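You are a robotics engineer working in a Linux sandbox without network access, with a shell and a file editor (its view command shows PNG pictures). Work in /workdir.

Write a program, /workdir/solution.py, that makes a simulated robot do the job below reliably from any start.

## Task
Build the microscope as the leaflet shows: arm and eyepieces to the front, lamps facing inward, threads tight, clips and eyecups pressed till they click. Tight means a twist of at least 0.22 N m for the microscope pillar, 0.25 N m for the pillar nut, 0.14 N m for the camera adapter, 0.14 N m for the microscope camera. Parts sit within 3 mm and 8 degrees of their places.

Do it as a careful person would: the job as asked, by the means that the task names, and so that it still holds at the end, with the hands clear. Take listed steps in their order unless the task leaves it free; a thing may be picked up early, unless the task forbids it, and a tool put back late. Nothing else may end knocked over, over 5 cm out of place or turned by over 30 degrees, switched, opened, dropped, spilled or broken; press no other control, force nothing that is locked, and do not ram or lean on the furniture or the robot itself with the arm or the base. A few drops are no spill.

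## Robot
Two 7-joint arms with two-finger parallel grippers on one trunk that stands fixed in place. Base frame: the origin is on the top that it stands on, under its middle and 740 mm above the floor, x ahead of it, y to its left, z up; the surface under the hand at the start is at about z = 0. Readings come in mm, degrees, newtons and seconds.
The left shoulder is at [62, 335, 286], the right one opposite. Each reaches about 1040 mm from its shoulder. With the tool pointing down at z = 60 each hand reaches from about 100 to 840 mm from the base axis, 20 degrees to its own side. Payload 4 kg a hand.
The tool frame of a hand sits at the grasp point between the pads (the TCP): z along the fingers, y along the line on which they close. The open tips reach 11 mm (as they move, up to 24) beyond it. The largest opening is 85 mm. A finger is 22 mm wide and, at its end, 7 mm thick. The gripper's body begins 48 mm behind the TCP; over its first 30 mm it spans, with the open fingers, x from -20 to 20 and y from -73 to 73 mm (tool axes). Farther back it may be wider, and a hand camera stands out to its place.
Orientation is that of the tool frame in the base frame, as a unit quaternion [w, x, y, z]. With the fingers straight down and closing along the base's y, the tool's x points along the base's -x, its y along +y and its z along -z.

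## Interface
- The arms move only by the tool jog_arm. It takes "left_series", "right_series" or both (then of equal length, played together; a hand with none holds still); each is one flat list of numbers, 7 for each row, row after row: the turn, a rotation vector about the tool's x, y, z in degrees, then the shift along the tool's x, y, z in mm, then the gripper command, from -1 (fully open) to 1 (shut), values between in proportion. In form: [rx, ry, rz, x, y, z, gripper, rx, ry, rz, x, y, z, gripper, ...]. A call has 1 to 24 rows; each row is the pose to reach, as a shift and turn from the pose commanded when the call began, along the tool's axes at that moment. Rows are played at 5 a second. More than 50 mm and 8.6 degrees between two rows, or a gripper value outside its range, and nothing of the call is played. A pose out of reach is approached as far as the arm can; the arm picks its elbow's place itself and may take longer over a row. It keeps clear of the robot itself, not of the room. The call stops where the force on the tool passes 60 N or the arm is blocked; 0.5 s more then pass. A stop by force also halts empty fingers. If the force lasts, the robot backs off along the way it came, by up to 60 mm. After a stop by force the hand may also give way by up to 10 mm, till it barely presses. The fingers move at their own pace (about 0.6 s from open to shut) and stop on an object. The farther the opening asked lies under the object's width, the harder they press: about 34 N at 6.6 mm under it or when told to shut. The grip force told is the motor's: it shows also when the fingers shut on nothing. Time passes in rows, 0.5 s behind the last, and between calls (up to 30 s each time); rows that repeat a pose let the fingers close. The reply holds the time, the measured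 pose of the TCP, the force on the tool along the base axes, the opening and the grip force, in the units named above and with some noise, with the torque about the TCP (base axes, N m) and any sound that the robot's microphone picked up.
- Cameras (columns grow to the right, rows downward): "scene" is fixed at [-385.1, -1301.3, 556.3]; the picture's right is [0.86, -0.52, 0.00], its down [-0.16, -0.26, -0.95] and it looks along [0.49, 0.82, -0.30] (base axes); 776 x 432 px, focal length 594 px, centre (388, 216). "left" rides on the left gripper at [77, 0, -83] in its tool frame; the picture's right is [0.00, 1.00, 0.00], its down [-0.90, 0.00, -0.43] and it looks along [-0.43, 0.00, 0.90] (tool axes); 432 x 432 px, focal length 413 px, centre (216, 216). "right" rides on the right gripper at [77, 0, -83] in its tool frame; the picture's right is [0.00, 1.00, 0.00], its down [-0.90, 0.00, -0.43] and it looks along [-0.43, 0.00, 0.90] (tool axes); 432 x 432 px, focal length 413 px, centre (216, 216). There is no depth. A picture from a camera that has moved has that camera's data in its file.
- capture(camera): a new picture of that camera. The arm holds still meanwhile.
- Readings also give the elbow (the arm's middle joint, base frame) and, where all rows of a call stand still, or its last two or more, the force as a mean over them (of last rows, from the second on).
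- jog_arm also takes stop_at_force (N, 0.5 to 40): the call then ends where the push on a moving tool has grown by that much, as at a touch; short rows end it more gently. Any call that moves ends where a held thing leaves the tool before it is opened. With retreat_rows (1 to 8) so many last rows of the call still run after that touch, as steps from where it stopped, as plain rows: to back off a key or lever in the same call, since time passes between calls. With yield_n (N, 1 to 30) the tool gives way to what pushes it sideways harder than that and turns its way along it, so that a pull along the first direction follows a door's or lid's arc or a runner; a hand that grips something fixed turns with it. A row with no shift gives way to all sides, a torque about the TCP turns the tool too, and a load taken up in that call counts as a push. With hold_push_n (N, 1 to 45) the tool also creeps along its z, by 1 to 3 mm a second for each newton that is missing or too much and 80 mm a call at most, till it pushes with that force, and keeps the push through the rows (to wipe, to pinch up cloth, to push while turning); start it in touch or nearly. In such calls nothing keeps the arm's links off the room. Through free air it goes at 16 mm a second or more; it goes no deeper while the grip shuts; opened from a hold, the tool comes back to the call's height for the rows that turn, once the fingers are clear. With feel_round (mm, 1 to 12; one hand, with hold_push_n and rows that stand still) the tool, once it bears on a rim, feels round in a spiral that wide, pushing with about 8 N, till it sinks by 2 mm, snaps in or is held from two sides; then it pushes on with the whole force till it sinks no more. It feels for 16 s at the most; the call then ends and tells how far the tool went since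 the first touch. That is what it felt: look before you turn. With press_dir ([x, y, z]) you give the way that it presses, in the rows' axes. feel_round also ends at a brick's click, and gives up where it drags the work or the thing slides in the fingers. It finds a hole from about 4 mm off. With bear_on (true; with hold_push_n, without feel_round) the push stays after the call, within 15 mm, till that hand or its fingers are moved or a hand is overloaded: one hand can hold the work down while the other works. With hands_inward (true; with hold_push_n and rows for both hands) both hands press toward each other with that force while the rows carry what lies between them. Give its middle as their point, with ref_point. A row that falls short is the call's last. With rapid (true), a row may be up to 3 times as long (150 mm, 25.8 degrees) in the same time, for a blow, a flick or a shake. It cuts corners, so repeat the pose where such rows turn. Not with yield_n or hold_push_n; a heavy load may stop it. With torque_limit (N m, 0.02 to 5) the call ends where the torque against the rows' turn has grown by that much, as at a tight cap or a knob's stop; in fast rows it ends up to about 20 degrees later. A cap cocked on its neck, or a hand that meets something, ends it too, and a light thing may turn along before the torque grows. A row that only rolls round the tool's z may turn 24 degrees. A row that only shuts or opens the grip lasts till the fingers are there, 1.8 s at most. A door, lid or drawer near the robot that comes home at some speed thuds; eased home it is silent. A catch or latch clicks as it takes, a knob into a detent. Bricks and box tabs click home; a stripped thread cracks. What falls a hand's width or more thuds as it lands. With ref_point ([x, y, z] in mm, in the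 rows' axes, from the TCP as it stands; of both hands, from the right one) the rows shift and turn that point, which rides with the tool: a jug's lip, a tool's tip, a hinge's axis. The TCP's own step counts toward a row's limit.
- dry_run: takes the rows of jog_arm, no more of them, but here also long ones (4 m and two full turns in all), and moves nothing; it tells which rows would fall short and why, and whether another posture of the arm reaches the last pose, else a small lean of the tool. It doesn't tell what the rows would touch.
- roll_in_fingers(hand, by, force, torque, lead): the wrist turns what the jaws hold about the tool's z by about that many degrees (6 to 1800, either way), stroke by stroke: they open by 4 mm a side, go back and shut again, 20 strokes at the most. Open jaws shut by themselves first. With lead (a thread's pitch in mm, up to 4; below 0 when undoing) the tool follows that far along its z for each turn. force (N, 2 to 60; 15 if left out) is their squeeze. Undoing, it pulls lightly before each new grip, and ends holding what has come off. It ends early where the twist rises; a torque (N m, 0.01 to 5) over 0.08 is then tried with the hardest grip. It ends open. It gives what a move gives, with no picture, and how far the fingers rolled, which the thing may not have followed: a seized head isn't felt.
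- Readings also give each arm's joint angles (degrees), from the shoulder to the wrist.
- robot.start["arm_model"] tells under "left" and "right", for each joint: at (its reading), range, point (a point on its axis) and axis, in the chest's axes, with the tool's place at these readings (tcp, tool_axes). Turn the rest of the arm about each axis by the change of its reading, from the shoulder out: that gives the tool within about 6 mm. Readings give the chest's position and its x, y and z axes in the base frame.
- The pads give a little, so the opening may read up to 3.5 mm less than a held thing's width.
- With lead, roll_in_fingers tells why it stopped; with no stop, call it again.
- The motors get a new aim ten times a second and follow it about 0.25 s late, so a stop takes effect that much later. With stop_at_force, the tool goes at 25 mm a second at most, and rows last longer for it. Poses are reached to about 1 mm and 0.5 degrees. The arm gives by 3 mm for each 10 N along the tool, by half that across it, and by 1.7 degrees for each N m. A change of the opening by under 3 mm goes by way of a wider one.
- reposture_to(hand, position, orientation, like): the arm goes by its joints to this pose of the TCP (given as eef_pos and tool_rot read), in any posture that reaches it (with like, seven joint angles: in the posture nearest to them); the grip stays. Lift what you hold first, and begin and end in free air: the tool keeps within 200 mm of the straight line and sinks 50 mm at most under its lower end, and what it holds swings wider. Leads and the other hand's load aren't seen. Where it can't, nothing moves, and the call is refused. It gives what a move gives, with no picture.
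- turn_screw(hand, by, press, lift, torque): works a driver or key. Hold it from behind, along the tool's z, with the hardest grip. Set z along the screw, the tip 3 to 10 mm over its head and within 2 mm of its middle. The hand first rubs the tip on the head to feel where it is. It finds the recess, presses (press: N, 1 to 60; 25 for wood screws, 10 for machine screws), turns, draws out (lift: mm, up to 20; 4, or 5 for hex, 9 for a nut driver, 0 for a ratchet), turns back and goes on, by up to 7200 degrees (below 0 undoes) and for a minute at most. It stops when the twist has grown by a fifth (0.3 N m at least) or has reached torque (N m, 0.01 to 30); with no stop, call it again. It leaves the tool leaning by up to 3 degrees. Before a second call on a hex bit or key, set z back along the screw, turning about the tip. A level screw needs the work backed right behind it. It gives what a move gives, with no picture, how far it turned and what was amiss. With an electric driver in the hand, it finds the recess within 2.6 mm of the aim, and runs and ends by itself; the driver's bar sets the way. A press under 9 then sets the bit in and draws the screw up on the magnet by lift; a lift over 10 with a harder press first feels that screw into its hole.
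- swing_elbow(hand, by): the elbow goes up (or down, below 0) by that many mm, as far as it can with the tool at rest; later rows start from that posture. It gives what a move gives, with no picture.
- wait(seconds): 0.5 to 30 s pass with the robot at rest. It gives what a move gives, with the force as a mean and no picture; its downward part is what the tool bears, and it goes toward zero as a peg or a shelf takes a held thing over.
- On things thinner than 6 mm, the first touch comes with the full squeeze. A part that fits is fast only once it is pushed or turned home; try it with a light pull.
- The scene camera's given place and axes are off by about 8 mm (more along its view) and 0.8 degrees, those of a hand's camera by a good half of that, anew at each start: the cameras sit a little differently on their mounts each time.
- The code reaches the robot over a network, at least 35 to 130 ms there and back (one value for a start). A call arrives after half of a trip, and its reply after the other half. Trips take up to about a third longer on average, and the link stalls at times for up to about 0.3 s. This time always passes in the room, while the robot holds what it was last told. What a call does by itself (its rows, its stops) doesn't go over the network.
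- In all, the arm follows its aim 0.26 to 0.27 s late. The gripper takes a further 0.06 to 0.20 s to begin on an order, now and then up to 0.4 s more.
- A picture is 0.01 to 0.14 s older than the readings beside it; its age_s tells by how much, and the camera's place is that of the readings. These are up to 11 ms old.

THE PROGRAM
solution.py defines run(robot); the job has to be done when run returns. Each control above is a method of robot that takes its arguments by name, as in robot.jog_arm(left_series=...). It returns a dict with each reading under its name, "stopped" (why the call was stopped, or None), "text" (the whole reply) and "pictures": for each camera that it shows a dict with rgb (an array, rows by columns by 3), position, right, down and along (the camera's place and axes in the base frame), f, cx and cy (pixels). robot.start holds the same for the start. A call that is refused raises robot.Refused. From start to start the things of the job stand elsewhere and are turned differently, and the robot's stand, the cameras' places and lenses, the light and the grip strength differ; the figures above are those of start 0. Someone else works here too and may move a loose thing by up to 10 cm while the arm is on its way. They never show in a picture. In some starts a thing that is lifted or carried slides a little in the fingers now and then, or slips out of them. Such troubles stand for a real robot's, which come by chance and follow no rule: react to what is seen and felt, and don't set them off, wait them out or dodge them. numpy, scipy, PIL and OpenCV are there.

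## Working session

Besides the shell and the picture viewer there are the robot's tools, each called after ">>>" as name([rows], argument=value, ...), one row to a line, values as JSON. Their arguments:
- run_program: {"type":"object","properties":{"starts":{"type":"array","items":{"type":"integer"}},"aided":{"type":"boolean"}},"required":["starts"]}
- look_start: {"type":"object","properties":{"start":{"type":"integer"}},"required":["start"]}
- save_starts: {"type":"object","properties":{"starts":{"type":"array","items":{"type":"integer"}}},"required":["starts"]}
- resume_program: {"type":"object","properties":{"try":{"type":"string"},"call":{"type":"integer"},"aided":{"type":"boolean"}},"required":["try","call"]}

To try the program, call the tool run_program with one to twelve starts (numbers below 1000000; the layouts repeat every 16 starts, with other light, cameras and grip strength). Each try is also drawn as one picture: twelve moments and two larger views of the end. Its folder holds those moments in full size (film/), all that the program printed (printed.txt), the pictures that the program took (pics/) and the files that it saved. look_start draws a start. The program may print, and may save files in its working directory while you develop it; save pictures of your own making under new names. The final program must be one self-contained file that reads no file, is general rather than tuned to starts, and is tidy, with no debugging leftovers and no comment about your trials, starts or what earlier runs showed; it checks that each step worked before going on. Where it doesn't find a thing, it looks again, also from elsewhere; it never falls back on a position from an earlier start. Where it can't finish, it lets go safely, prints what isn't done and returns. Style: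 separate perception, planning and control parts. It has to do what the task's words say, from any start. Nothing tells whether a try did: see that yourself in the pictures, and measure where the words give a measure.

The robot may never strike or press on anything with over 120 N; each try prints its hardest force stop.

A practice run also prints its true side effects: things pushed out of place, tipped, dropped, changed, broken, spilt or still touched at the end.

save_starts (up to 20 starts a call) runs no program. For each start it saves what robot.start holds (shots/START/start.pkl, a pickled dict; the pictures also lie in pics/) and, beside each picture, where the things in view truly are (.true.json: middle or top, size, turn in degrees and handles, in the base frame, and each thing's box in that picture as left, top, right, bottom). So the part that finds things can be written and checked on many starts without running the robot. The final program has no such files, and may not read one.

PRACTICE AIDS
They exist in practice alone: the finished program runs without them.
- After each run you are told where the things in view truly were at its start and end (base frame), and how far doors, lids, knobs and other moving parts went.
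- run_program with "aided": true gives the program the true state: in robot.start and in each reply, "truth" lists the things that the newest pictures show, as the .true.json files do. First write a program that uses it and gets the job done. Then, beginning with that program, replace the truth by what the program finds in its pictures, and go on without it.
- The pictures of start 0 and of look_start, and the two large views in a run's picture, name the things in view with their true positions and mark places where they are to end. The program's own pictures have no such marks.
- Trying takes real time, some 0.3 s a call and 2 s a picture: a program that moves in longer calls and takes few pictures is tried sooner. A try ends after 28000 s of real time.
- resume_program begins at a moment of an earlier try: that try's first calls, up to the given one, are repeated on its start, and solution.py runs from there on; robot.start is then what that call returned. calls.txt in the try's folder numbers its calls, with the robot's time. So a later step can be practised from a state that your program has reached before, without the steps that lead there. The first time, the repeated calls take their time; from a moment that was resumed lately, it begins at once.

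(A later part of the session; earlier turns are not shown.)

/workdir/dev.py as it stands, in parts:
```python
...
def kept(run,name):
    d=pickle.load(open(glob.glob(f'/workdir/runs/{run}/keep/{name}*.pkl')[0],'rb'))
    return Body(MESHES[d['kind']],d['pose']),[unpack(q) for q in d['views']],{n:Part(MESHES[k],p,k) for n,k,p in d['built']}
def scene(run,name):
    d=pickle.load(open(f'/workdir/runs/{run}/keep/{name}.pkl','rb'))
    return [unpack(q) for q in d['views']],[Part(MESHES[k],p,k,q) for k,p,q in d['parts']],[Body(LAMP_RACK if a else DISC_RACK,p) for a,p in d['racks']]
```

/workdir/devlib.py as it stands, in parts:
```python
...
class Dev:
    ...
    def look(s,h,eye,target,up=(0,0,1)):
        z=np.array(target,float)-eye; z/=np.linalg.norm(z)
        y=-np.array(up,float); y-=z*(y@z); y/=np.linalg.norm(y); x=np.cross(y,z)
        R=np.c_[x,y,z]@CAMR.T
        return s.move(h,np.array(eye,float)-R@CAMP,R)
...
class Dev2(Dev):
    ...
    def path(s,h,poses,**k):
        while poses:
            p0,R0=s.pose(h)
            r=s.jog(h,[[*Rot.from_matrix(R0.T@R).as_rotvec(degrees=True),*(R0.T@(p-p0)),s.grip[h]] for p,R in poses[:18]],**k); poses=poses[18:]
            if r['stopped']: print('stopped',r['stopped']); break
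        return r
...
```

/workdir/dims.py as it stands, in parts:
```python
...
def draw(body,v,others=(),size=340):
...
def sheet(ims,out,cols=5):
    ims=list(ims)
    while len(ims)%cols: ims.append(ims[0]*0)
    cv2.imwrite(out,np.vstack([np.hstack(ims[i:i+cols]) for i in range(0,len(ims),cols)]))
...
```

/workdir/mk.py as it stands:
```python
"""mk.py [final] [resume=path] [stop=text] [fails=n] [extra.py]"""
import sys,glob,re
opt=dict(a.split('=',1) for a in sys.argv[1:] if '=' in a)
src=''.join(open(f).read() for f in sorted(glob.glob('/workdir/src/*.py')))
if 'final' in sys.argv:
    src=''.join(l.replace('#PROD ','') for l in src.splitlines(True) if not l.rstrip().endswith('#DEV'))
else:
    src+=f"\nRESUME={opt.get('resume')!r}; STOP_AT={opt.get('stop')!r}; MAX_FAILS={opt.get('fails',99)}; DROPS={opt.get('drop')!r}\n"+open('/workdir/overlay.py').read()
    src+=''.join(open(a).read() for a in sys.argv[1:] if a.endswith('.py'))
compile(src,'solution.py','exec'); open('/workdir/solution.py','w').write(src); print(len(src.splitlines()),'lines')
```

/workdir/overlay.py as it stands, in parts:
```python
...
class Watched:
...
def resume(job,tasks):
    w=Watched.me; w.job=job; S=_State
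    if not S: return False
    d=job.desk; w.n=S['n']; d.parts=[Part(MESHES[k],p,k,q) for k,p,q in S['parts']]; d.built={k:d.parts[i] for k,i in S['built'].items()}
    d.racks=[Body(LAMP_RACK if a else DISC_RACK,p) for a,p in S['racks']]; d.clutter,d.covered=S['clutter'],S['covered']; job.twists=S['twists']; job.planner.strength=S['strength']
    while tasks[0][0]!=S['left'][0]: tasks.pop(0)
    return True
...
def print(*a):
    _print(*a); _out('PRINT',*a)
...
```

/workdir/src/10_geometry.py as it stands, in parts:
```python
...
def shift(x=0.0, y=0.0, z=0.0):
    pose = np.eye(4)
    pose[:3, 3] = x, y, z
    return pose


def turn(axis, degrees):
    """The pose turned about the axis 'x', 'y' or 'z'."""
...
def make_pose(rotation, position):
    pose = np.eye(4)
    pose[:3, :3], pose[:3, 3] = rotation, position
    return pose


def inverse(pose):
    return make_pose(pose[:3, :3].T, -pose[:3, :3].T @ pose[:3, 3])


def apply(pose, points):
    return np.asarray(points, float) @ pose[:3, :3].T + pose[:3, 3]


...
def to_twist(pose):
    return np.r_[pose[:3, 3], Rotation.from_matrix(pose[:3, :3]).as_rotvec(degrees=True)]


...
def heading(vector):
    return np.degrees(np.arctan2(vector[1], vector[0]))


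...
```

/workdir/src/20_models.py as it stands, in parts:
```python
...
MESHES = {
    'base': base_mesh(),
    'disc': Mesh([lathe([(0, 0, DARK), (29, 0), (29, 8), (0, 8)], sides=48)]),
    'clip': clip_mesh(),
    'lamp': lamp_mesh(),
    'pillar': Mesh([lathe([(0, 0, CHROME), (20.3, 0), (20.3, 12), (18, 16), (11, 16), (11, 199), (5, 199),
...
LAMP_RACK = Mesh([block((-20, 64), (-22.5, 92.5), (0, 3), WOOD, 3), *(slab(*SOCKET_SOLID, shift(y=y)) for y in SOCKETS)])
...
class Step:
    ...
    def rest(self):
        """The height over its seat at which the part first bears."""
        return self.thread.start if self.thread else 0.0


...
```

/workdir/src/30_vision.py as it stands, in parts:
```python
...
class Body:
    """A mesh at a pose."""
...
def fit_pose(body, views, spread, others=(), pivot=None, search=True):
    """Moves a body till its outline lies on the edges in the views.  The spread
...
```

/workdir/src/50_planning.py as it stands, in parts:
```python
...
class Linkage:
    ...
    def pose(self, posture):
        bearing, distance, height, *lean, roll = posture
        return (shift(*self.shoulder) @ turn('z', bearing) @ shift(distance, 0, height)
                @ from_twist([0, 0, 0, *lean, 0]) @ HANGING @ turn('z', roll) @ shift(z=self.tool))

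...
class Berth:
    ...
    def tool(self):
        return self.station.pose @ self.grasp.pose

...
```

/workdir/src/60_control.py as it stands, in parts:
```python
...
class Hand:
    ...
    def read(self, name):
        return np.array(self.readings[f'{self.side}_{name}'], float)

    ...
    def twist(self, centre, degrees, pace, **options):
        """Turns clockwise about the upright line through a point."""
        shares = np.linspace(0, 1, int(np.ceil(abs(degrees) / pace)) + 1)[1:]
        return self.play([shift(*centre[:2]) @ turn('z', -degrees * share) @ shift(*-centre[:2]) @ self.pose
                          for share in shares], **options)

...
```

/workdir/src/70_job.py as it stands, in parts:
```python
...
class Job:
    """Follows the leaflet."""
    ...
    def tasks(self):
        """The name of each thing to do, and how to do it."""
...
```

View /workdir/tmp/a.png

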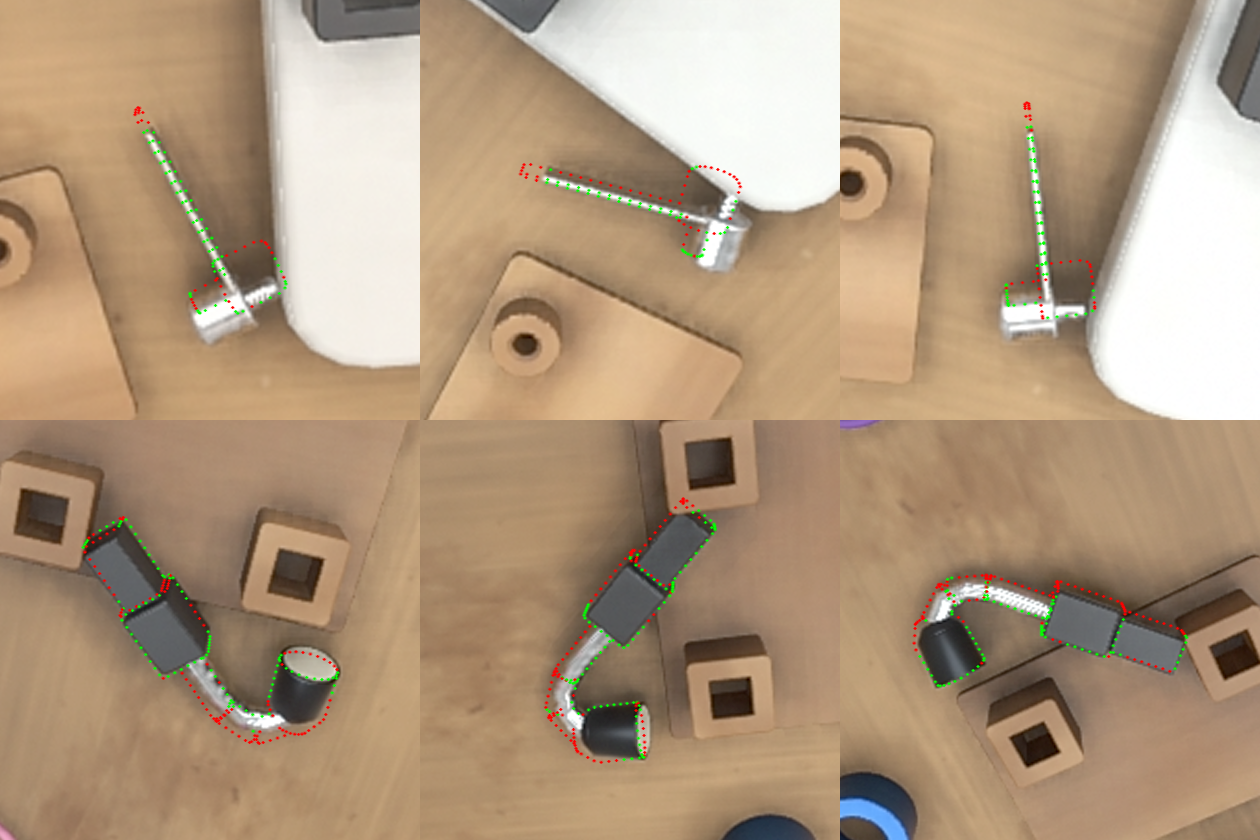

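```bash
cd /workdir; cat > tmp/q2.py <<'E'
exec(open('/workdir/dev.py').read())
V0,P0,R0=scene('032_start60','s0094')
ims=[]
views,parts,racks=scene('032_start60','s0607')
p=[p for p in P0 if p.kind=='lamp' and p.lean>20][0]
for v in views:
    print(v.camera,v.eye, v.focal, to_twist(inverse(v.told)@v.pose))
    b=Body(p.mesh,p.pose)
    for k in range(3):
        f=fit_pose(b,[v],[2,2,4,3,3,3]); b=Body(p.mesh,f.pose)
    print(b.middle,to_twist(b.pose),f.support)
    ims.append(draw(b,v,size=460,pad=10))
b=Body(p.mesh,p.pose)
for k in range(4):
    f=fit_pose(b,views,[2,2,4,3,3,3]); b=Body(p.mesh,f.pose); print(b.middle,to_twist(b.pose),f.support)
for v in views: ims.append(draw(b,v,size=460,pad=10))
sheet(ims,cols=3)
r=[r for r in R0 if r.mesh is LAMP_RACK][0]
for v in views:
    f=fit_pose(r,[v],[2,2,0,0,0,1]); print('rack',to_twist(inverse(r.pose)@f.pose),f.support)
E
OMP_NUM_THREADS=1 python3 tmp/q2.py
```

```text
left [437.85 219.29 246.85] 413.3 [-1.93  3.03 -5.87  0.14 -0.09 -0.36]
[412.79 302.13   5.8 ] [ 454.01  285.62    7.64   35.73 -105.31  -84.74] 0.5869457421471893
left [498.74 294.79 247.45] 413.3 [-1.93  3.03 -5.87  0.14 -0.09 -0.36]
[410.92 300.48   4.64] [ 451.71  282.87    5.85   38.91 -103.33  -91.53] 0.4464483004291429
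left [446.5  377.38 247.75] 413.3 [-1.93  3.03 -5.87  0.14 -0.09 -0.36]
[413.05 301.42  11.2 ] [ 453.19  282.38   12.53   41.88 -102.7   -97.52] 0.4631954107654233
[413.09 299.96  10.47] [ 454.04  282.95   13.46   41.62 -104.7   -90.52] 0.4350634631362395
[412.82 300.01  11.72] [ 453.6   283.02   16.57   38.04 -109.18  -84.16] 0.4818368221977143
[412.75 300.09  12.02] [ 453.49  283.16   17.4    36.9  -110.43  -82.16] 0.48867284550407053
[412.65 300.2   11.9 ] [ 453.39  283.37   17.58   37.4  -110.64  -82.09] 0.49530281702153717
rack [ 0.81 -0.63 -0.    0.   -0.    0.25] 0.5424109835046179
rack [ 0.84 -0.76 -0.    0.   -0.    0.24] 0.5778584757033454
rack [ 1.39 -1.11 -0.    0.    0.    0.11] 0.5825648085147169
```

View /workdir/tmp/a.png

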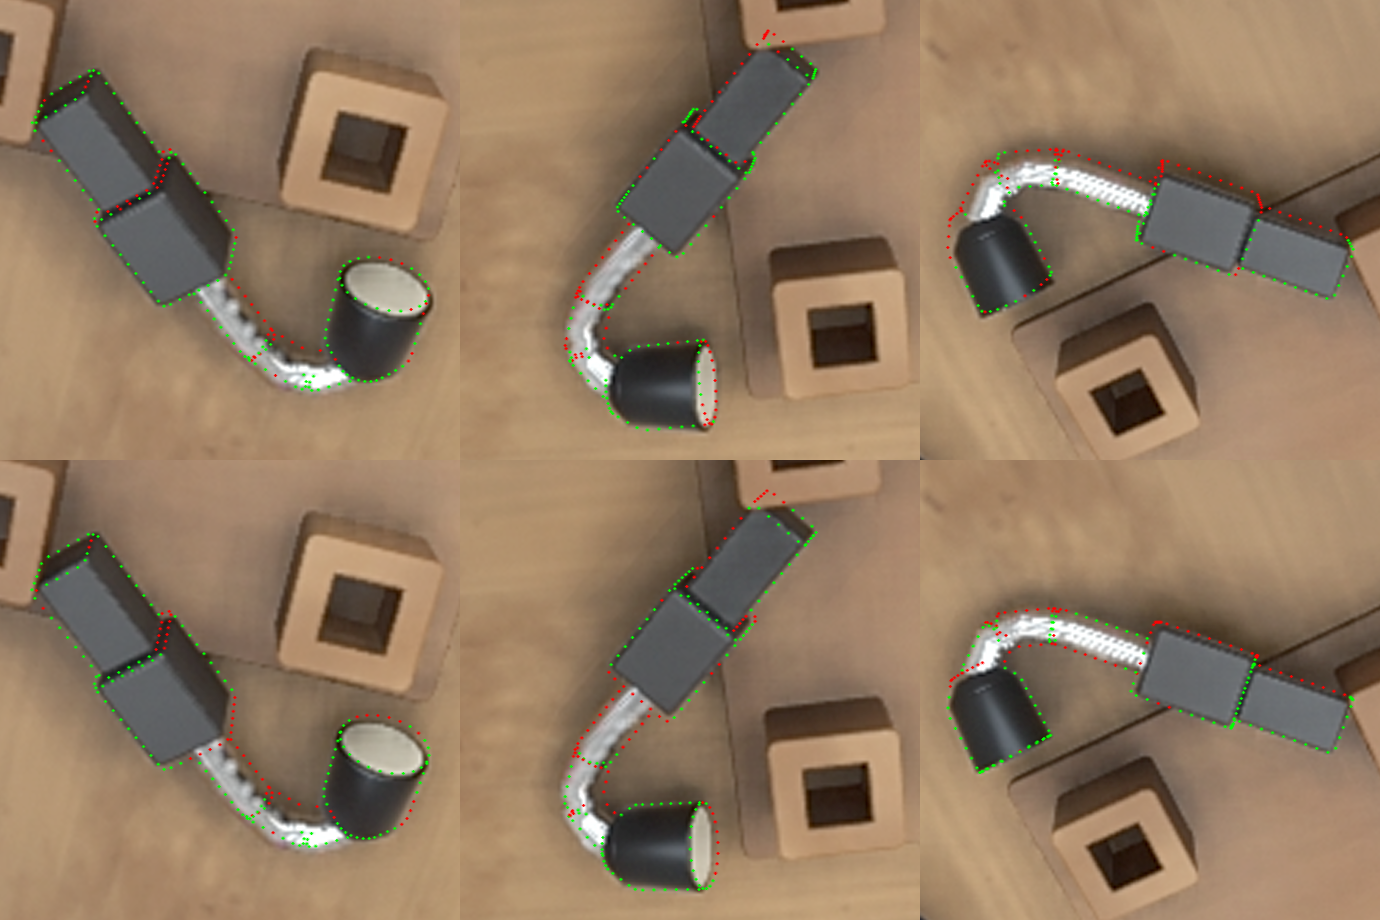

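```bash
cd /workdir
cat > tmp/xh.py <<'E'
def setup(robot):
    robot=Watched(robot); job=Job(robot); resume(job,list(job.tasks())); Watched.me.n=0
    return robot,job
def arm_yaw(job,hand,guess=[0.]):
    d=job.desk; v=hand.look(); arm=d.built['focus arm']
    others=[b for b in d.built.values() if b is not arm]+[Body(MESHES['nut'],d.built['pillar'].pose@shift(z=200))]
    fs=[fit_pose(Body(arm.mesh,arm.pose@turn('z',guess[0]+y)),[v],[1.5,1.5,1,.5,.5,1.5],others,arm.pose) for y in (0,-2.5)]
    f=max(fs,key=lambda f:f.support); t=to_twist(inverse(arm.pose)@f.pose); guess[0]=t[5]
    return 'arm %.2f (%.1f,%.1f s%.2f)'%(t[5],t[0],t[1],f.support)
def tq(hand,n=3):
    out=[hand.read('torque')[2]]
    for _ in range(n): hand.rest(); out.append(hand.read('torque')[2])
    return np.array(out)
E
cat > tmp/x_nut.py <<'E'
def run(robot):
    robot,job=setup(robot); hand=job.crew.hands['right']; hand.command=1.
    hand.rest(); centre=hand.pose[:3,3]-[0.17,-.32,25]
    print('start',hand.width,hand.roll,heading(hand.pose[:3,0]),tq(hand),arm_yaw(job,hand))
    st=hand.twist(centre,100,3,torque_limit=.1,hold_push_n=4)
    print(st,hand.readings['text'][-400:])
    print(heading(hand.pose[:3,0]),tq(hand),arm_yaw(job,hand))
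    for k in range(12):
        hand.twist(centre,2.5,.7)
        print('%.2f'%heading(hand.pose[:3,0]),tq(hand,4),hand.read('mean force'),arm_yaw(job,hand))
    for k in range(12):
        hand.twist(centre,-1.5,.7)
        print('back %.2f'%heading(hand.pose[:3,0]),tq(hand,2),hand.read('mean force'),arm_yaw(job,hand))
E
python3 mk.py resume=/workdir/runs/032_start58/state/0982.pkl tmp/xh.py tmp/x_nut.py
```

```text
2959 lines
```

>>> resume_program(try="032_start58", call=1224)

```text
start 58: the program ran to its end; ended at 1834 s after 157 calls; force stops 0; side effects: none; picture: runs/033_start58/film.png
truly, at the start (base frame, mm): microscope base middle [310.0, -415.0, 21.0], turned -93.0 degrees; stage disc middle [234.0, -108.0, 16.0], turned -64.0 degrees; side lamp middle [406.0, -134.0, 13.0], turned 121.0 degrees; side lamp middle [463.0, -101.0, 45.0], turned -63.0 degrees; riser sleeve middle [472.0, -381.0, 52.0], turned -1.0 degrees; focus arm middle [418.0, -251.0, 30.0], turned -90.0 degrees; pillar collar middle [558.0, -289.0, 10.0], turned 50.0 degrees; zoom body middle [482.0, -666.0, 50.0], turned 100.0 degrees; viewing head middle [355.0, -576.0, 40.0], turned -89.0 degrees; relay lens middle [258.0, -628.0, 13.0], turned 166.0 degrees; eyepiece middle [219.0, -553.0, 26.0], turned -72.0 degrees; eyepiece middle [183.0, -693.0, 26.0], turned -61.0 degrees; stage clip middle [265.0, -168.0, 17.0], turned -64.0 degrees; stage clip middle [283.0, -206.0, 17.0], turned -64.0 degrees; microscope pillar middle [469.0, -502.0, 106.0], turned -59.0 degrees; pillar nut middle [566.0, -136.0, 10.0], turned -135.0 degrees
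truly, at the end (base frame, mm): microscope base middle [311.0, -415.0, 21.0], turned -94.0 degrees; stage disc middle [290.0, -415.0, 24.0], turned -82.0 degrees; side lamp middle [287.0, -470.0, 61.0], turned 86.0 degrees; side lamp middle [293.0, -376.0, 34.0], turned 23.0 degrees; riser sleeve middle [386.0, -410.0, 262.0], turned 9.0 degrees; focus arm middle [418.0, -251.0, 30.0], turned -90.0 degrees; pillar collar middle [558.0, -289.0, 10.0], turned 50.0 degrees; zoom body middle [482.0, -666.0, 50.0], turned 100.0 degrees; viewing head middle [355.0, -576.0, 40.0], turned -89.0 degrees; relay lens middle [258.0, -628.0, 13.0], turned 166.0 degrees; eyepiece middle [219.0, -553.0, 26.0], turned -72.0 degrees; eyepiece middle [183.0, -693.0, 26.0], turned -61.0 degrees; stage clip middle [320.0, -394.0, 31.0], turned -94.0 degrees; stage clip middle [317.0, -438.0, 31.0], turned -94.0 degrees; microscope pillar middle [385.0, -420.0, 126.0], turned 34.0 degrees; pillar nut middle [566.0, -136.0, 10.0], turned -135.0 degrees
start 0.0 -64.4 92.2719859803643 [ 0.06  0.02  0.01 -0.01] arm 0.00 (0.0,0.0 s0.00)
None 92, -0.071, 0.073]
right_ft_force: [-0.3, -1.6, 4.5]
right_torque: [-0.05, 0.04, 0.01]
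right_width: 0.0
right_finger_force: 23.7
right_joint angles: [28.5, 50.8, 15.9, 86.1, -3.0, 39.5, -24.6]
right_elbow: [350.2, -179.5, 553.0]
right joints allow a turn about the tool's z of: [190.0, -250.0]
chest position: [-0.2, -0.0, 285.7]
chest axes: [[1.0, 0.0, 0.0001], [0.0, 1.0, 0.0], [-0.0001, 0.0, 1.0]]
-7.6230445257437465 [0.01 0.03 0.02 0.01] arm 0.00 (0.0,0.0 s0.00)
-10.17 [ 0.03  0.02  0.   -0.01  0.  ] [ 0.81 -2.33  4.88] arm 0.00 (0.0,0.0 s0.00)
-12.46 [ 0.03 -0.01  0.    0.04  0.01] [-0.91 -1.77  6.63] arm 0.00 (0.0,0.0 s0.00)
-15.38 [ 0.03  0.   -0.01  0.03  0.02] [ 0.32 -2.36  4.94] arm 0.00 (0.0,0.0 s0.00)
-17.58 [0.04 0.02 0.01 0.01 0.02] [-1.24 -1.57  5.98] arm 0.00 (0.0,0.0 s0.00)
-20.04 [0.02 0.   0.05 0.03 0.01] [-1.4  -1.71  5.66] arm 0.00 (0.0,0.0 s0.00)
-22.62 [-0.02  0.02  0.04 -0.02  0.04] [ 0.08 -2.52  5.39] arm 0.00 (0.0,0.0 s0.00)
-25.09 [0.03 0.   0.01 0.04 0.  ] [ 0.17 -1.35  4.91] arm 0.00 (0.0,0.0 s0.00)
-27.49 [0.01 0.06 0.   0.   0.01] [-1.34 -1.31  5.74] arm 0.00 (0.0,0.0 s0.00)
-30.33 [0.03 0.03 0.02 0.05 0.03] [-0.23 -2.86  5.95] arm 0.00 (0.0,0.0 s0.00)
-32.74 [0.02 0.07 0.01 0.02 0.03] [-1.34 -1.3   5.63] arm 0.00 (0.0,0.0 s0.00)
-35.27 [0.03 0.05 0.06 0.   0.04] [-2.69 -2.69  7.44] arm 0.00 (0.0,0.0 s0.00)
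-37.45 [ 0.09  0.03  0.05 -0.01  0.05] [-1.69 -1.9   6.92] arm 0.00 (0.0,0.0 s0.00)
back -36.33 [-0.02  0.01 -0.03] [-0.14 -2.05  6.44] arm 0.00 (0.0,0.0 s0.00)
back -34.77 [-0.01 -0.02  0.01] [ 0.3  -1.79  4.64] arm 0.00 (0.0,0.0 s0.00)
back -33.42 [-0.04  0.01 -0.02] [-1.15 -1.44  5.37] arm 0.00 (0.0,0.0 s0.00)
back -31.78 [0.03 0.01 0.03] [ 0.42 -0.58  6.78] arm 0.00 (0.0,0.0 s0.00)
back -30.45 [ 0.01  0.   -0.03] [ 0.25 -0.34  5.12] arm 0.00 (0.0,0.0 s0.00)
back -28.68 [-0.04 -0.04  0.04] [-1.42 -0.77  6.65] arm 0.00 (0.0,0.0 s0.00)
back -27.23 [-0.02 -0.01  0.  ] [-0.56 -0.27  5.18] arm 0.00 (0.0,0.0 s0.00)
back -25.93 [-0.01 -0.02 -0.05] [1.73 0.35 3.91] arm 0.00 (0.0,0.0 s0.00)
back -24.41 [-0.04 -0.05  0.01] [2.06 0.26 4.08] arm 0.00 (0.0,0.0 s0.00)
back -22.77 [-0.02  0.04  0.01] [0.72 0.17 4.09] arm 0.00 (0.0,0.0 s0.00)
back -21.36 [ 0.02  0.   -0.01] [0.45 0.38 4.47] arm 0.00 (0.0,0.0 s0.00)
back -19.70 [0.   0.   0.02] [0.28 0.5  4.8 ] arm 0.00 (0.0,0.0 s0.00)
```

```bash
cd /workdir; python3 - <<'E'
import cv2
im=cv2.imread('/workdir/runs/032_start58/film.png'); print(im.shape)
h=im.shape[0]; cv2.imwrite('/workdir/tmp/a.png',im[int(h*.55):])
E
```

```text
(1000, 1280, 3)
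```

View /workdir/tmp/a.png

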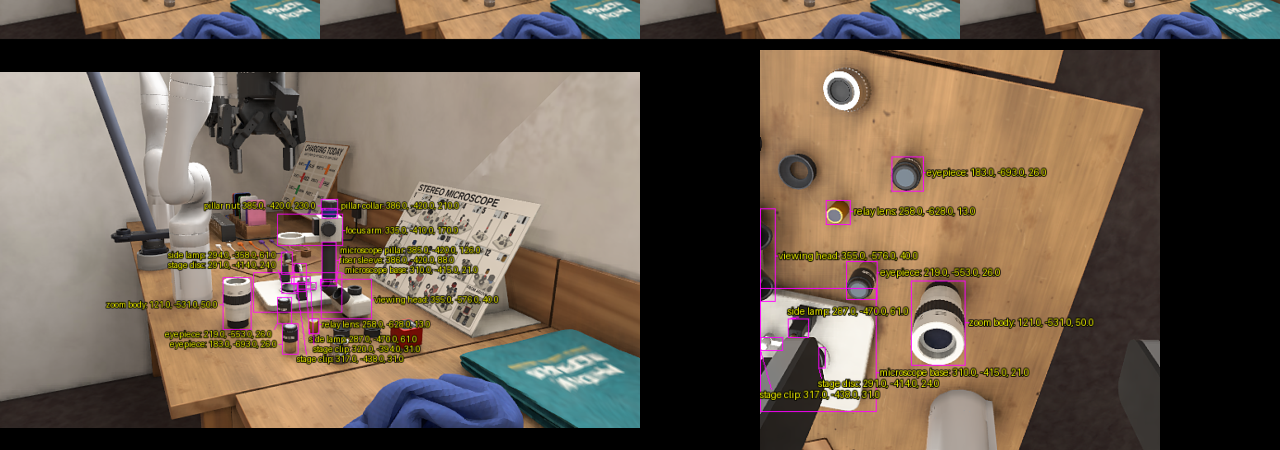

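```bash
cd /workdir; grep -v '^ *[0-9]* *[0-9]*   \(lower\|force\)' runs/032_start58/log.txt | cut -c1-200 | tail -42; cat > tmp/q1.py <<'E'
exec(open('/workdir/dev.py').read())
ims=[]
_,_,b0=kept('032_start58','k1402_77')
base=b0['base']
for name in ('k0922_60','k1402_77','k1468_88','k1474_89','k1511_94','k1580_105','k1586_106'):
    body,views,built=kept('032_start58',name)
    for v in views:
        others=[b for n,b in b0.items() if n not in('base',)]
        f=max((fit_pose(Body(base.mesh,base.pose@shift(x,y)),[v],[2,2,0,0,0,.5],others,base.pose) for x in(-3,3) for y in (-3,3)),key=lambda f:f.support)
        print(name,v.camera,v.eye,v.pose[:3,2],to_twist(inverse(base.pose)@f.pose),'%.2f %d'%(f.support,f.length))
        if name in('k1580_105','k1586_106','k1468_88'): ims.append(draw(base,v,others,size=400))
sheet(ims,cols=4)
E
OMP_NUM_THREADS=1 python3 tmp/q1.py
```

```text
1598   2160 plan zoom right grip 0 tilt 15 az 285 len 21.16 cost 1.90
1602   2172 seen zoom [-0.11 -0.14  0.    0.    0.    0.  ] 0.60 k1602_107
1613   2186 grip 57.60 29.5 [0.1  0.06 0.14] [ 0.17  0.73 -1.05  0.1   0.01  0.07]
1615   2187 in hand [ 0.32  0.82 -0.47  0.11  0.07 -0.04] 0.68 k1615_108
1620   2195 hold 0.95 57.60 k1620_109
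1624   2198 hold 0.95 57.60 k1624_110
1624   2198 locate focus arm [ 0.93  0.6   0.    0.    0.   -2.06] 0.14 2379 k1624_111
1635   2210 hold 0.95 57.60 k1635_112
1638   2212 hold 0.95 57.60 k1638_113
1638   2212 locate focus arm [ 0.93  0.61  0.    0.    0.   -2.44] 0.14 2383 k1638_114
1649   2225 hold 0.95 57.60 k1649_115
1652   2227 hold 0.95 57.60 k1652_116
1652   2227 locate focus arm [ 1.33  1.02  0.    0.    0.   -1.52] 0.15 2393 k1652_117
1663   2239 hold 0.95 57.60 k1663_118
1666   2241 hold 0.95 57.60 k1666_119
1666   2241 locate focus arm [ 0.92  0.56  0.    0.    0.   -1.77] 0.14 2383 k1666_120
1674   2251 PRINT Trying to fit the zoom body: the zoom does not find its opening.
1697   2284 find base [-0.14  0.15  0.    0.    0.    0.08] 0.48
1697   2284 locate base [ 0.39  0.53 -0.   -0.    0.   -1.03] 0.15 314 k1697_121
1697   2284 PRINT Trying to fit the zoom body: the base is not where it was.
1706   2302 find base [ 0.1   0.08  0.   -0.    0.   -0.09] 0.49
1706   2302 locate base [ 0.09  2.75 -0.   -0.   -0.    0.  ] 0.10 548 k1706_122
1706   2302 PRINT Trying to fit the zoom body: the base is not where it was.
1717   2324 find base [-0.17  0.1   0.   -0.   -0.    0.04] 0.45
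1717   2324 locate base [-2.55 -0.8   0.   -0.    0.   -1.27] 0.09 846 k1717_123
1717   2324 PRINT Trying to fit the zoom body: the base is not where it was.
1727   2345 find base [-0.02  0.61  0.   -0.    0.    0.03] 0.47
1727   2345 locate base [ 0.26  1.66  0.    0.    0.   -0.1 ] 0.09 354 k1727_124
1727   2345 PRINT Trying to fit the zoom body: the base is not where it was.
1738   2368 find base [-0.15  0.32 -0.   -0.   -0.   -0.02] 0.46
1738   2368 locate base [ 0.  0.  0. -0. -0.  0.] 0.00 0 k1738_125
1745   2385 locate base [ 0.  0.  0. -0. -0.  0.] 0.00 0 k1745_126
1755   2401 parts; missing ['zoom'] racks 2 cpu 325 head 371,-575,0 L0 q0.69 | eyepiece 183,-692,0 L0 q0.71 | adapter 254,-760,0 L0 q0.66 | eyepiece 220,-552,0 L0 q0.65 | camera 400,-758,0 L0 q0.60 | 
1847   2543 parts; missing ['zoom'] racks 1 cpu 401 head 371,-575,0 L0 q0.69 | eyepiece 183,-692,0 L0 q0.71 | adapter 254,-760,0 L0 q0.66 | eyepiece 220,-552,0 L0 q0.65 | camera 400,-758,0 L0 q0.60 | 
1847   2543 PRINT Trying to fit the zoom body: the zoom is not to be seen.
1933   2696 parts; missing ['zoom'] racks 1 cpu 480 head 371,-575,0 L0 q0.69 | eyepiece 183,-692,0 L0 q0.71 | adapter 254,-760,0 L0 q0.66 | eyepiece 220,-552,0 L0 q0.65 | camera 400,-758,0 L0 q0.60 | 
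1933   2696 PRINT Trying to fit the zoom body: the zoom is not to be seen.
2020   2851 parts; missing ['zoom'] racks 1 cpu 545 head 371,-575,0 L0 q0.69 | eyepiece 183,-692,0 L0 q0.71 | adapter 254,-760,0 L0 q0.66 | eyepiece 220,-552,0 L0 q0.65 | camera 400,-758,0 L0 q0.60 | 
2020   2851 PRINT Trying to fit the zoom body: the zoom is not to be seen.
2020   2851 PRINT Giving up: could not fit the zoom body.
2021   2884 twists {'pillar': np.float64(0.3232974073054872), 'pillar nut': np.float64(0.31994849530286334)}
2021   2884 PRINT Not done: fit the zoom body, fit the viewing head, straighten the viewing head, fit the relay lens, fit the camera adapter, fit the camera, turn the head to the front after the camer
k0922_60 right [ 393.48 -519.31  482.5 ] [-0.16  0.31 -0.94] [ 0.2   0.81 -0.    0.   -0.   -0.04] 0.77 578
k0922_60 right [ 436.65 -359.39  481.07] [-0.3  -0.17 -0.94] [-0.76 -0.77 -0.    0.   -0.   -0.12] 0.76 650
k1402_77 right [ 354.56 -481.17  368.92] [-0.44  0.48 -0.76] [ 0.75  0.42 -0.   -0.    0.   -0.33] 0.59 275
k1402_77 right [ 354.39 -480.11  334.99] [-0.44  0.48 -0.76] [ 0.21  1.34  0.    0.    0.   -0.  ] 0.54 280
k1468_88 right [ 373.64 -567.36  462.11] [-0.12  0.32 -0.94] [ 0.43  1.54 -0.    0.   -0.   -0.16] 0.73 549
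k1468_88 right [ 388.67 -559.96  460.96] [-0.16  0.3  -0.94] [ 0.19  1.38 -0.    0.   -0.   -0.19] 0.77 513
k1468_88 right [ 359.96 -258.37  460.68] [-0.1  -0.32 -0.94] [ 0.13 -3.32 -0.   -0.   -0.   -0.07] 0.69 602
k1474_89 right [ 439.08 -498.86  483.01] [-0.17  0.3  -0.94] [-1.35  0.37 -0.    0.   -0.    0.05] 0.68 622
k1474_89 right [ 469.57 -368.06  481.99] [-0.3  -0.17 -0.94] [-2.25 -0.42 -0.    0.   -0.   -0.1 ] 0.66 584
k1511_94 right [ 313.47 -503.42  368.32] [-0.14  0.64 -0.76] [ 0.83 -1.5   0.   -0.    0.   -0.05] 0.64 268
k1511_94 right [ 312.89 -505.18  334.21] [-0.14  0.64 -0.76] [ 0.48 -1.03 -0.   -0.   -0.   -0.04] 0.61 294
k1580_105 right [ 375.96 -564.89  459.5 ] [-0.13  0.32 -0.94] [ 0.42  0.97 -0.    0.   -0.   -0.16] 0.74 548
k1580_105 right [ 389.19 -558.16  461.76] [-0.16  0.3  -0.94] [-0.08  1.27 -0.    0.   -0.   -0.14] 0.74 518
k1580_105 right [ 410.6  -283.69  462.08] [-0.21 -0.27 -0.94] [-0.27 -2.06 -0.   -0.   -0.   -0.29] 0.72 499
k1586_106 right [ 439.21 -500.26  482.12] [-0.17  0.3  -0.94] [-0.75  0.65 -0.    0.   -0.    0.03] 0.68 610
k1586_106 right [ 469.6  -367.97  481.58] [-0.29 -0.18 -0.94] [-2.41 -0.33 -0.    0.   -0.   -0.09] 0.64 584
```

View /workdir/tmp/a.png

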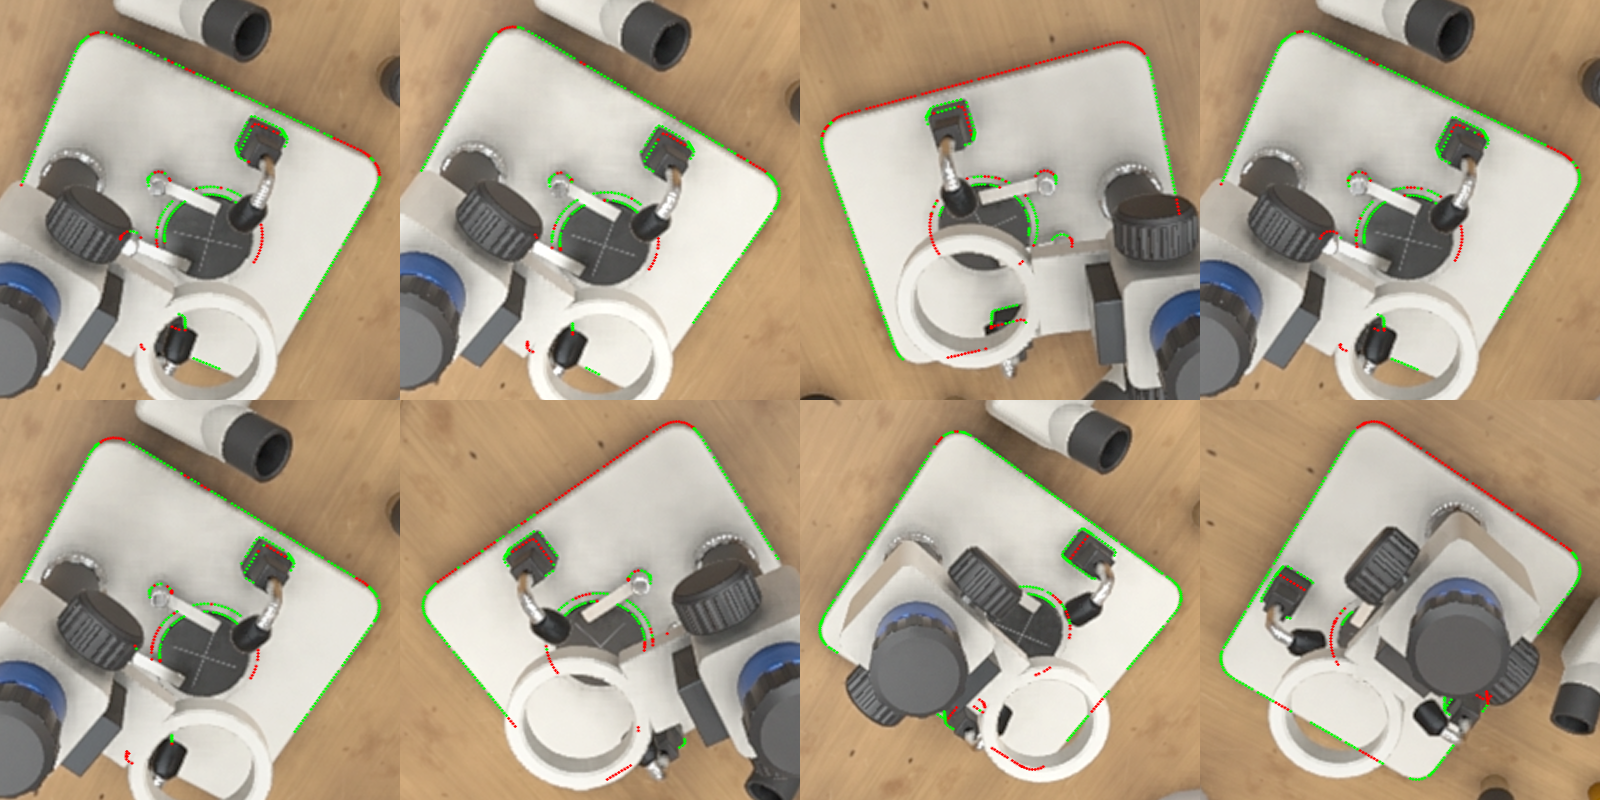

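```bash
cd /workdir; cat > tmp/q1.py <<'E'
exec(open('/workdir/dev.py').read())
for run,names in (('032_start58',('k0922_60','k1377_72','k1402_77','k1511_94','k1586_106','k1706_122')),('032_start51',sorted(os.path.basename(f)[:-4] for f in glob.glob('/workdir/runs/032_start51/keep/k*.pkl'))[-3:])):
  for name in names:
    _,_,b=kept(run,name); print(run,name,{n:round(float(np.linalg.det(p.pose[:3,:3]))**(1/3),4) for n,p in b.items() if n in('base','focus arm','pillar')})
E
OMP_NUM_THREADS=1 python3 tmp/q1.py; cat ed.py; grep -h -i 'slip\|slid' runs/0*/printed.txt | sort | uniq -c | sort -rn | head -20
```

```text
032_start58 k0922_60 {'base': 1.0011, 'pillar': 1.0011, 'focus arm': 1.0033}
032_start58 k1377_72 {'base': 1.0011, 'pillar': 1.0011, 'focus arm': 1.0164}
032_start58 k1402_77 {'base': 1.0011, 'pillar': 1.0011, 'focus arm': 1.0164}
032_start58 k1511_94 {'base': 1.0109, 'pillar': 1.0109, 'focus arm': 1.0264}
032_start58 k1586_106 {'base': 1.022, 'pillar': 1.022, 'focus arm': 1.0376}
032_start58 k1706_122 {'base': 1.0907, 'pillar': 1.0907, 'focus arm': 1.1074}
032_start51 k1315_67 {'base': 1.0, 'pillar': 1.0, 'focus arm': 1.0}
032_start51 k1325_68 {'base': 1.0, 'pillar': 1.0, 'focus arm': 1.0}
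032_start51 k1334_69 {'base': 1.0, 'pillar': 1.0, 'focus arm': 1.0}
def edit(p,*pairs):
    p='/workdir/src/'+p; s=open(p).read()
    for a,b in pairs:
        if isinstance(a,tuple):
            assert s.count(a[0])==1,(p,a[0],s.count(a[0])); i=s.index(a[0]); j=s.index(a[1],i+1) if a[1] else len(s); s=s[:i]+b+s[j:]
        else:
            assert s.count(a)==1,(p,a,s.count(a)); s=s.replace(a,b)
    open(p,'w').write(s)
      1 Trying to fit the stage disc: the disc has slipped out of the fingers.
      1 The zoom has slid in the fingers by 4 mm and 0 degrees.
      1 The zoom has slid in the fingers by 2 mm and 0 degrees.
      1 The relay has slid in the fingers by 5 mm and 0 degrees.
      1 The pillar has slid in the fingers by 2 mm and 0 degrees.
      1 The lamp has slid in the fingers by 9 mm and 2 degrees.
      1 The lamp has slid in the fingers by 9 mm and 1 degrees.
      1 The lamp has slid in the fingers by 5 mm and 5 degrees.
      1 The lamp has slid in the fingers by 5 mm and 0 degrees.
      1 The lamp has slid in the fingers by 4 mm and 0 degrees.
      1 The lamp has slid in the fingers by 11 mm and 16 degrees.
      1 The eyepiece has slid in the fingers by 4 mm and 5 degrees.
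      1 The disc has slid in the fingers by 1 mm and 1 degrees.
      1 The clip has slid in the fingers by 2 mm and 4 degrees.
```

```bash
cd /workdir; python3 - <<'E'
import cv2,glob,numpy as np
fs=[glob.glob(f'/workdir/runs/032_start{r}/keep/{n}*.jpg')[0] for r,n in((55,'k0469_32'),(55,'k0474_33'),(55,'k0474_34'),(58,'k0432_31'),(58,'k0438_32'),(58,'k0438_33'))]
ims=[cv2.imread(f) for f in fs]
cv2.imwrite('/workdir/tmp/a.png',cv2.resize(np.vstack([np.hstack(ims[:3]),np.hstack(ims[3:])]),None,fx=1.4,fy=1.4))
E
```

```text
(no output)
```

View /workdir/tmp/a.png

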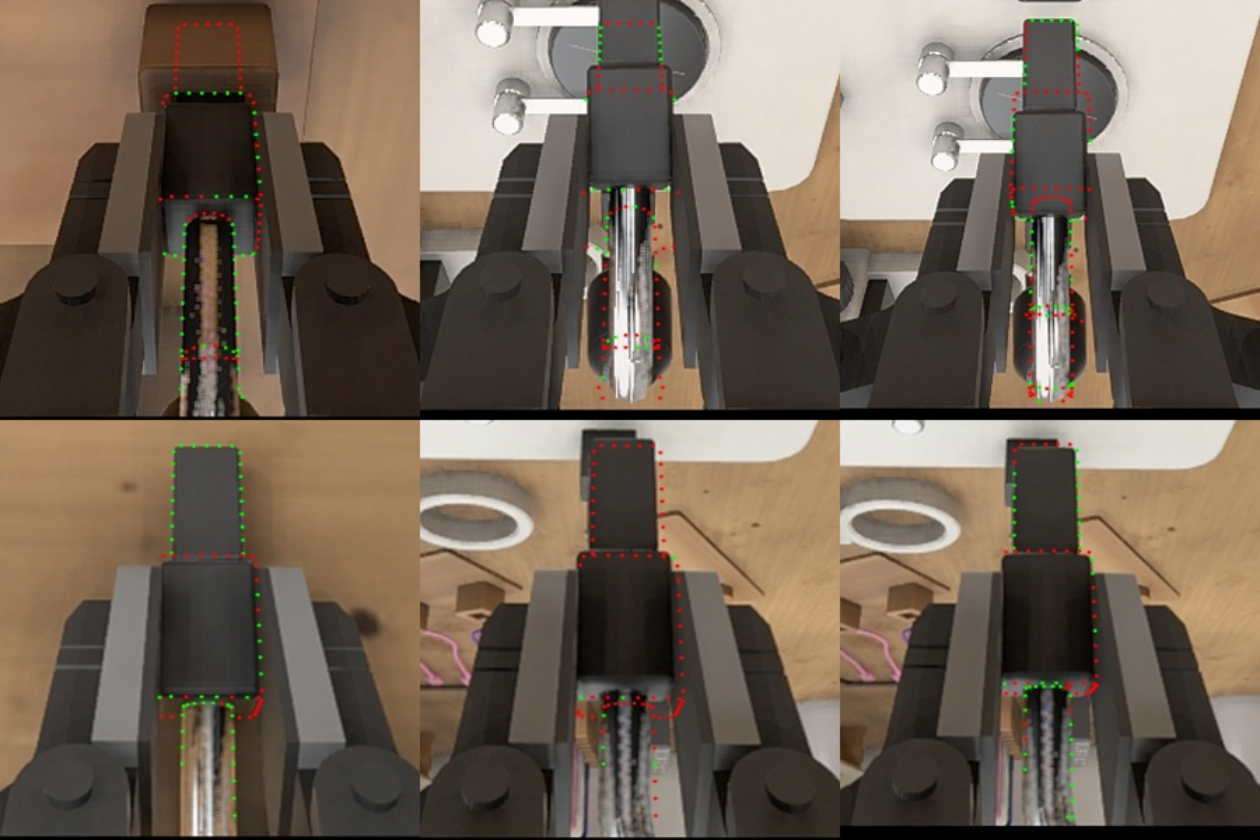

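```bash
cd /workdir; cat > tmp/q1.py <<'E'
exec(open('/workdir/dev.py').read())
ims=[]
for run,name in (('032_start55','k0474_33'),('032_start58','k0438_32')):
    body,views,built=kept(run,name); v=views[0]; tool=v.own_parts[0].pose; v.own_parts=v.own_parts[:1]
    pivot=make_pose(tool[:3,:3],apply(body.pose,[0,0,35])); res=[]
    t=time.time()
    for sw in range(-70,71,7):
      for sink in (0,3,6,9):
        for dx in (-3,3):
          st=Body(body.mesh,pivot@shift(dx,0,sink)@turn('y',sw)@inverse(pivot)@body.pose)
          f=fit_pose(st,[v],[2,.5,2,.3,4,.5],[],pivot)
          res.append((f.support,f.length,to_twist(inverse(pivot)@f.pose@inverse(body.pose)@pivot),f.pose))
    res.sort(key=lambda r:-r[0]); print(time.time()-t,'down in tool',-tool[2,:3])
    for r in res[:8]: print('%.2f %d'%r[:2],r[2])
    ims+= [draw(Body(body.mesh,res[i][3]),v,size=420) for i in (0,3,7)]
sheet(ims,cols=3)
E
OMP_NUM_THREADS=1 python3 tmp/q1.py
```

```text
5.143077850341797 down in tool [ 0.26 -0.    0.97]
0.63 516 [-1.48 -0.06 13.4   0.06 34.86 -0.02]
0.63 516 [-1.38 -0.06 13.38  0.07 34.77 -0.03]
0.62 517 [-1.39 -0.06 13.22  0.08 34.58 -0.05]
0.62 506 [-1.24 -0.07 13.01  0.05 34.91 -0.02]
0.61 506 [-1.11 -0.08 12.86  0.04 34.77 -0.02]
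0.56 462 [-1.34 -0.06 11.92  0.07 36.86 -0.02]
0.54 469 [-0.53 -0.07 11.73  0.02 31.36 -0.1 ]
0.54 489 [-0.54 -0.08 11.82  0.01 32.03 -0.05]
5.418143033981323 down in tool [0.57 0.   0.82]
0.58 267 [-1.89 -0.63  4.74  0.09  4.79 -0.23]
0.58 271 [-2.41 -0.58  5.51  0.07  4.52 -0.2 ]
0.58 266 [-2.11 -0.61  4.95  0.1   5.3  -0.23]
0.58 272 [-2.62 -0.56  5.8   0.1   5.78 -0.24]
0.58 267 [-1.86 -0.61  4.58  0.08  4.08 -0.26]
0.56 274 [-3.   -0.5   6.53  0.08  4.37 -0.21]
0.56 268 [-0.92 -0.7   3.02  0.09  3.61 -0.27]
0.56 267 [-1.17 -0.69  3.32  0.09  4.08 -0.28]
```

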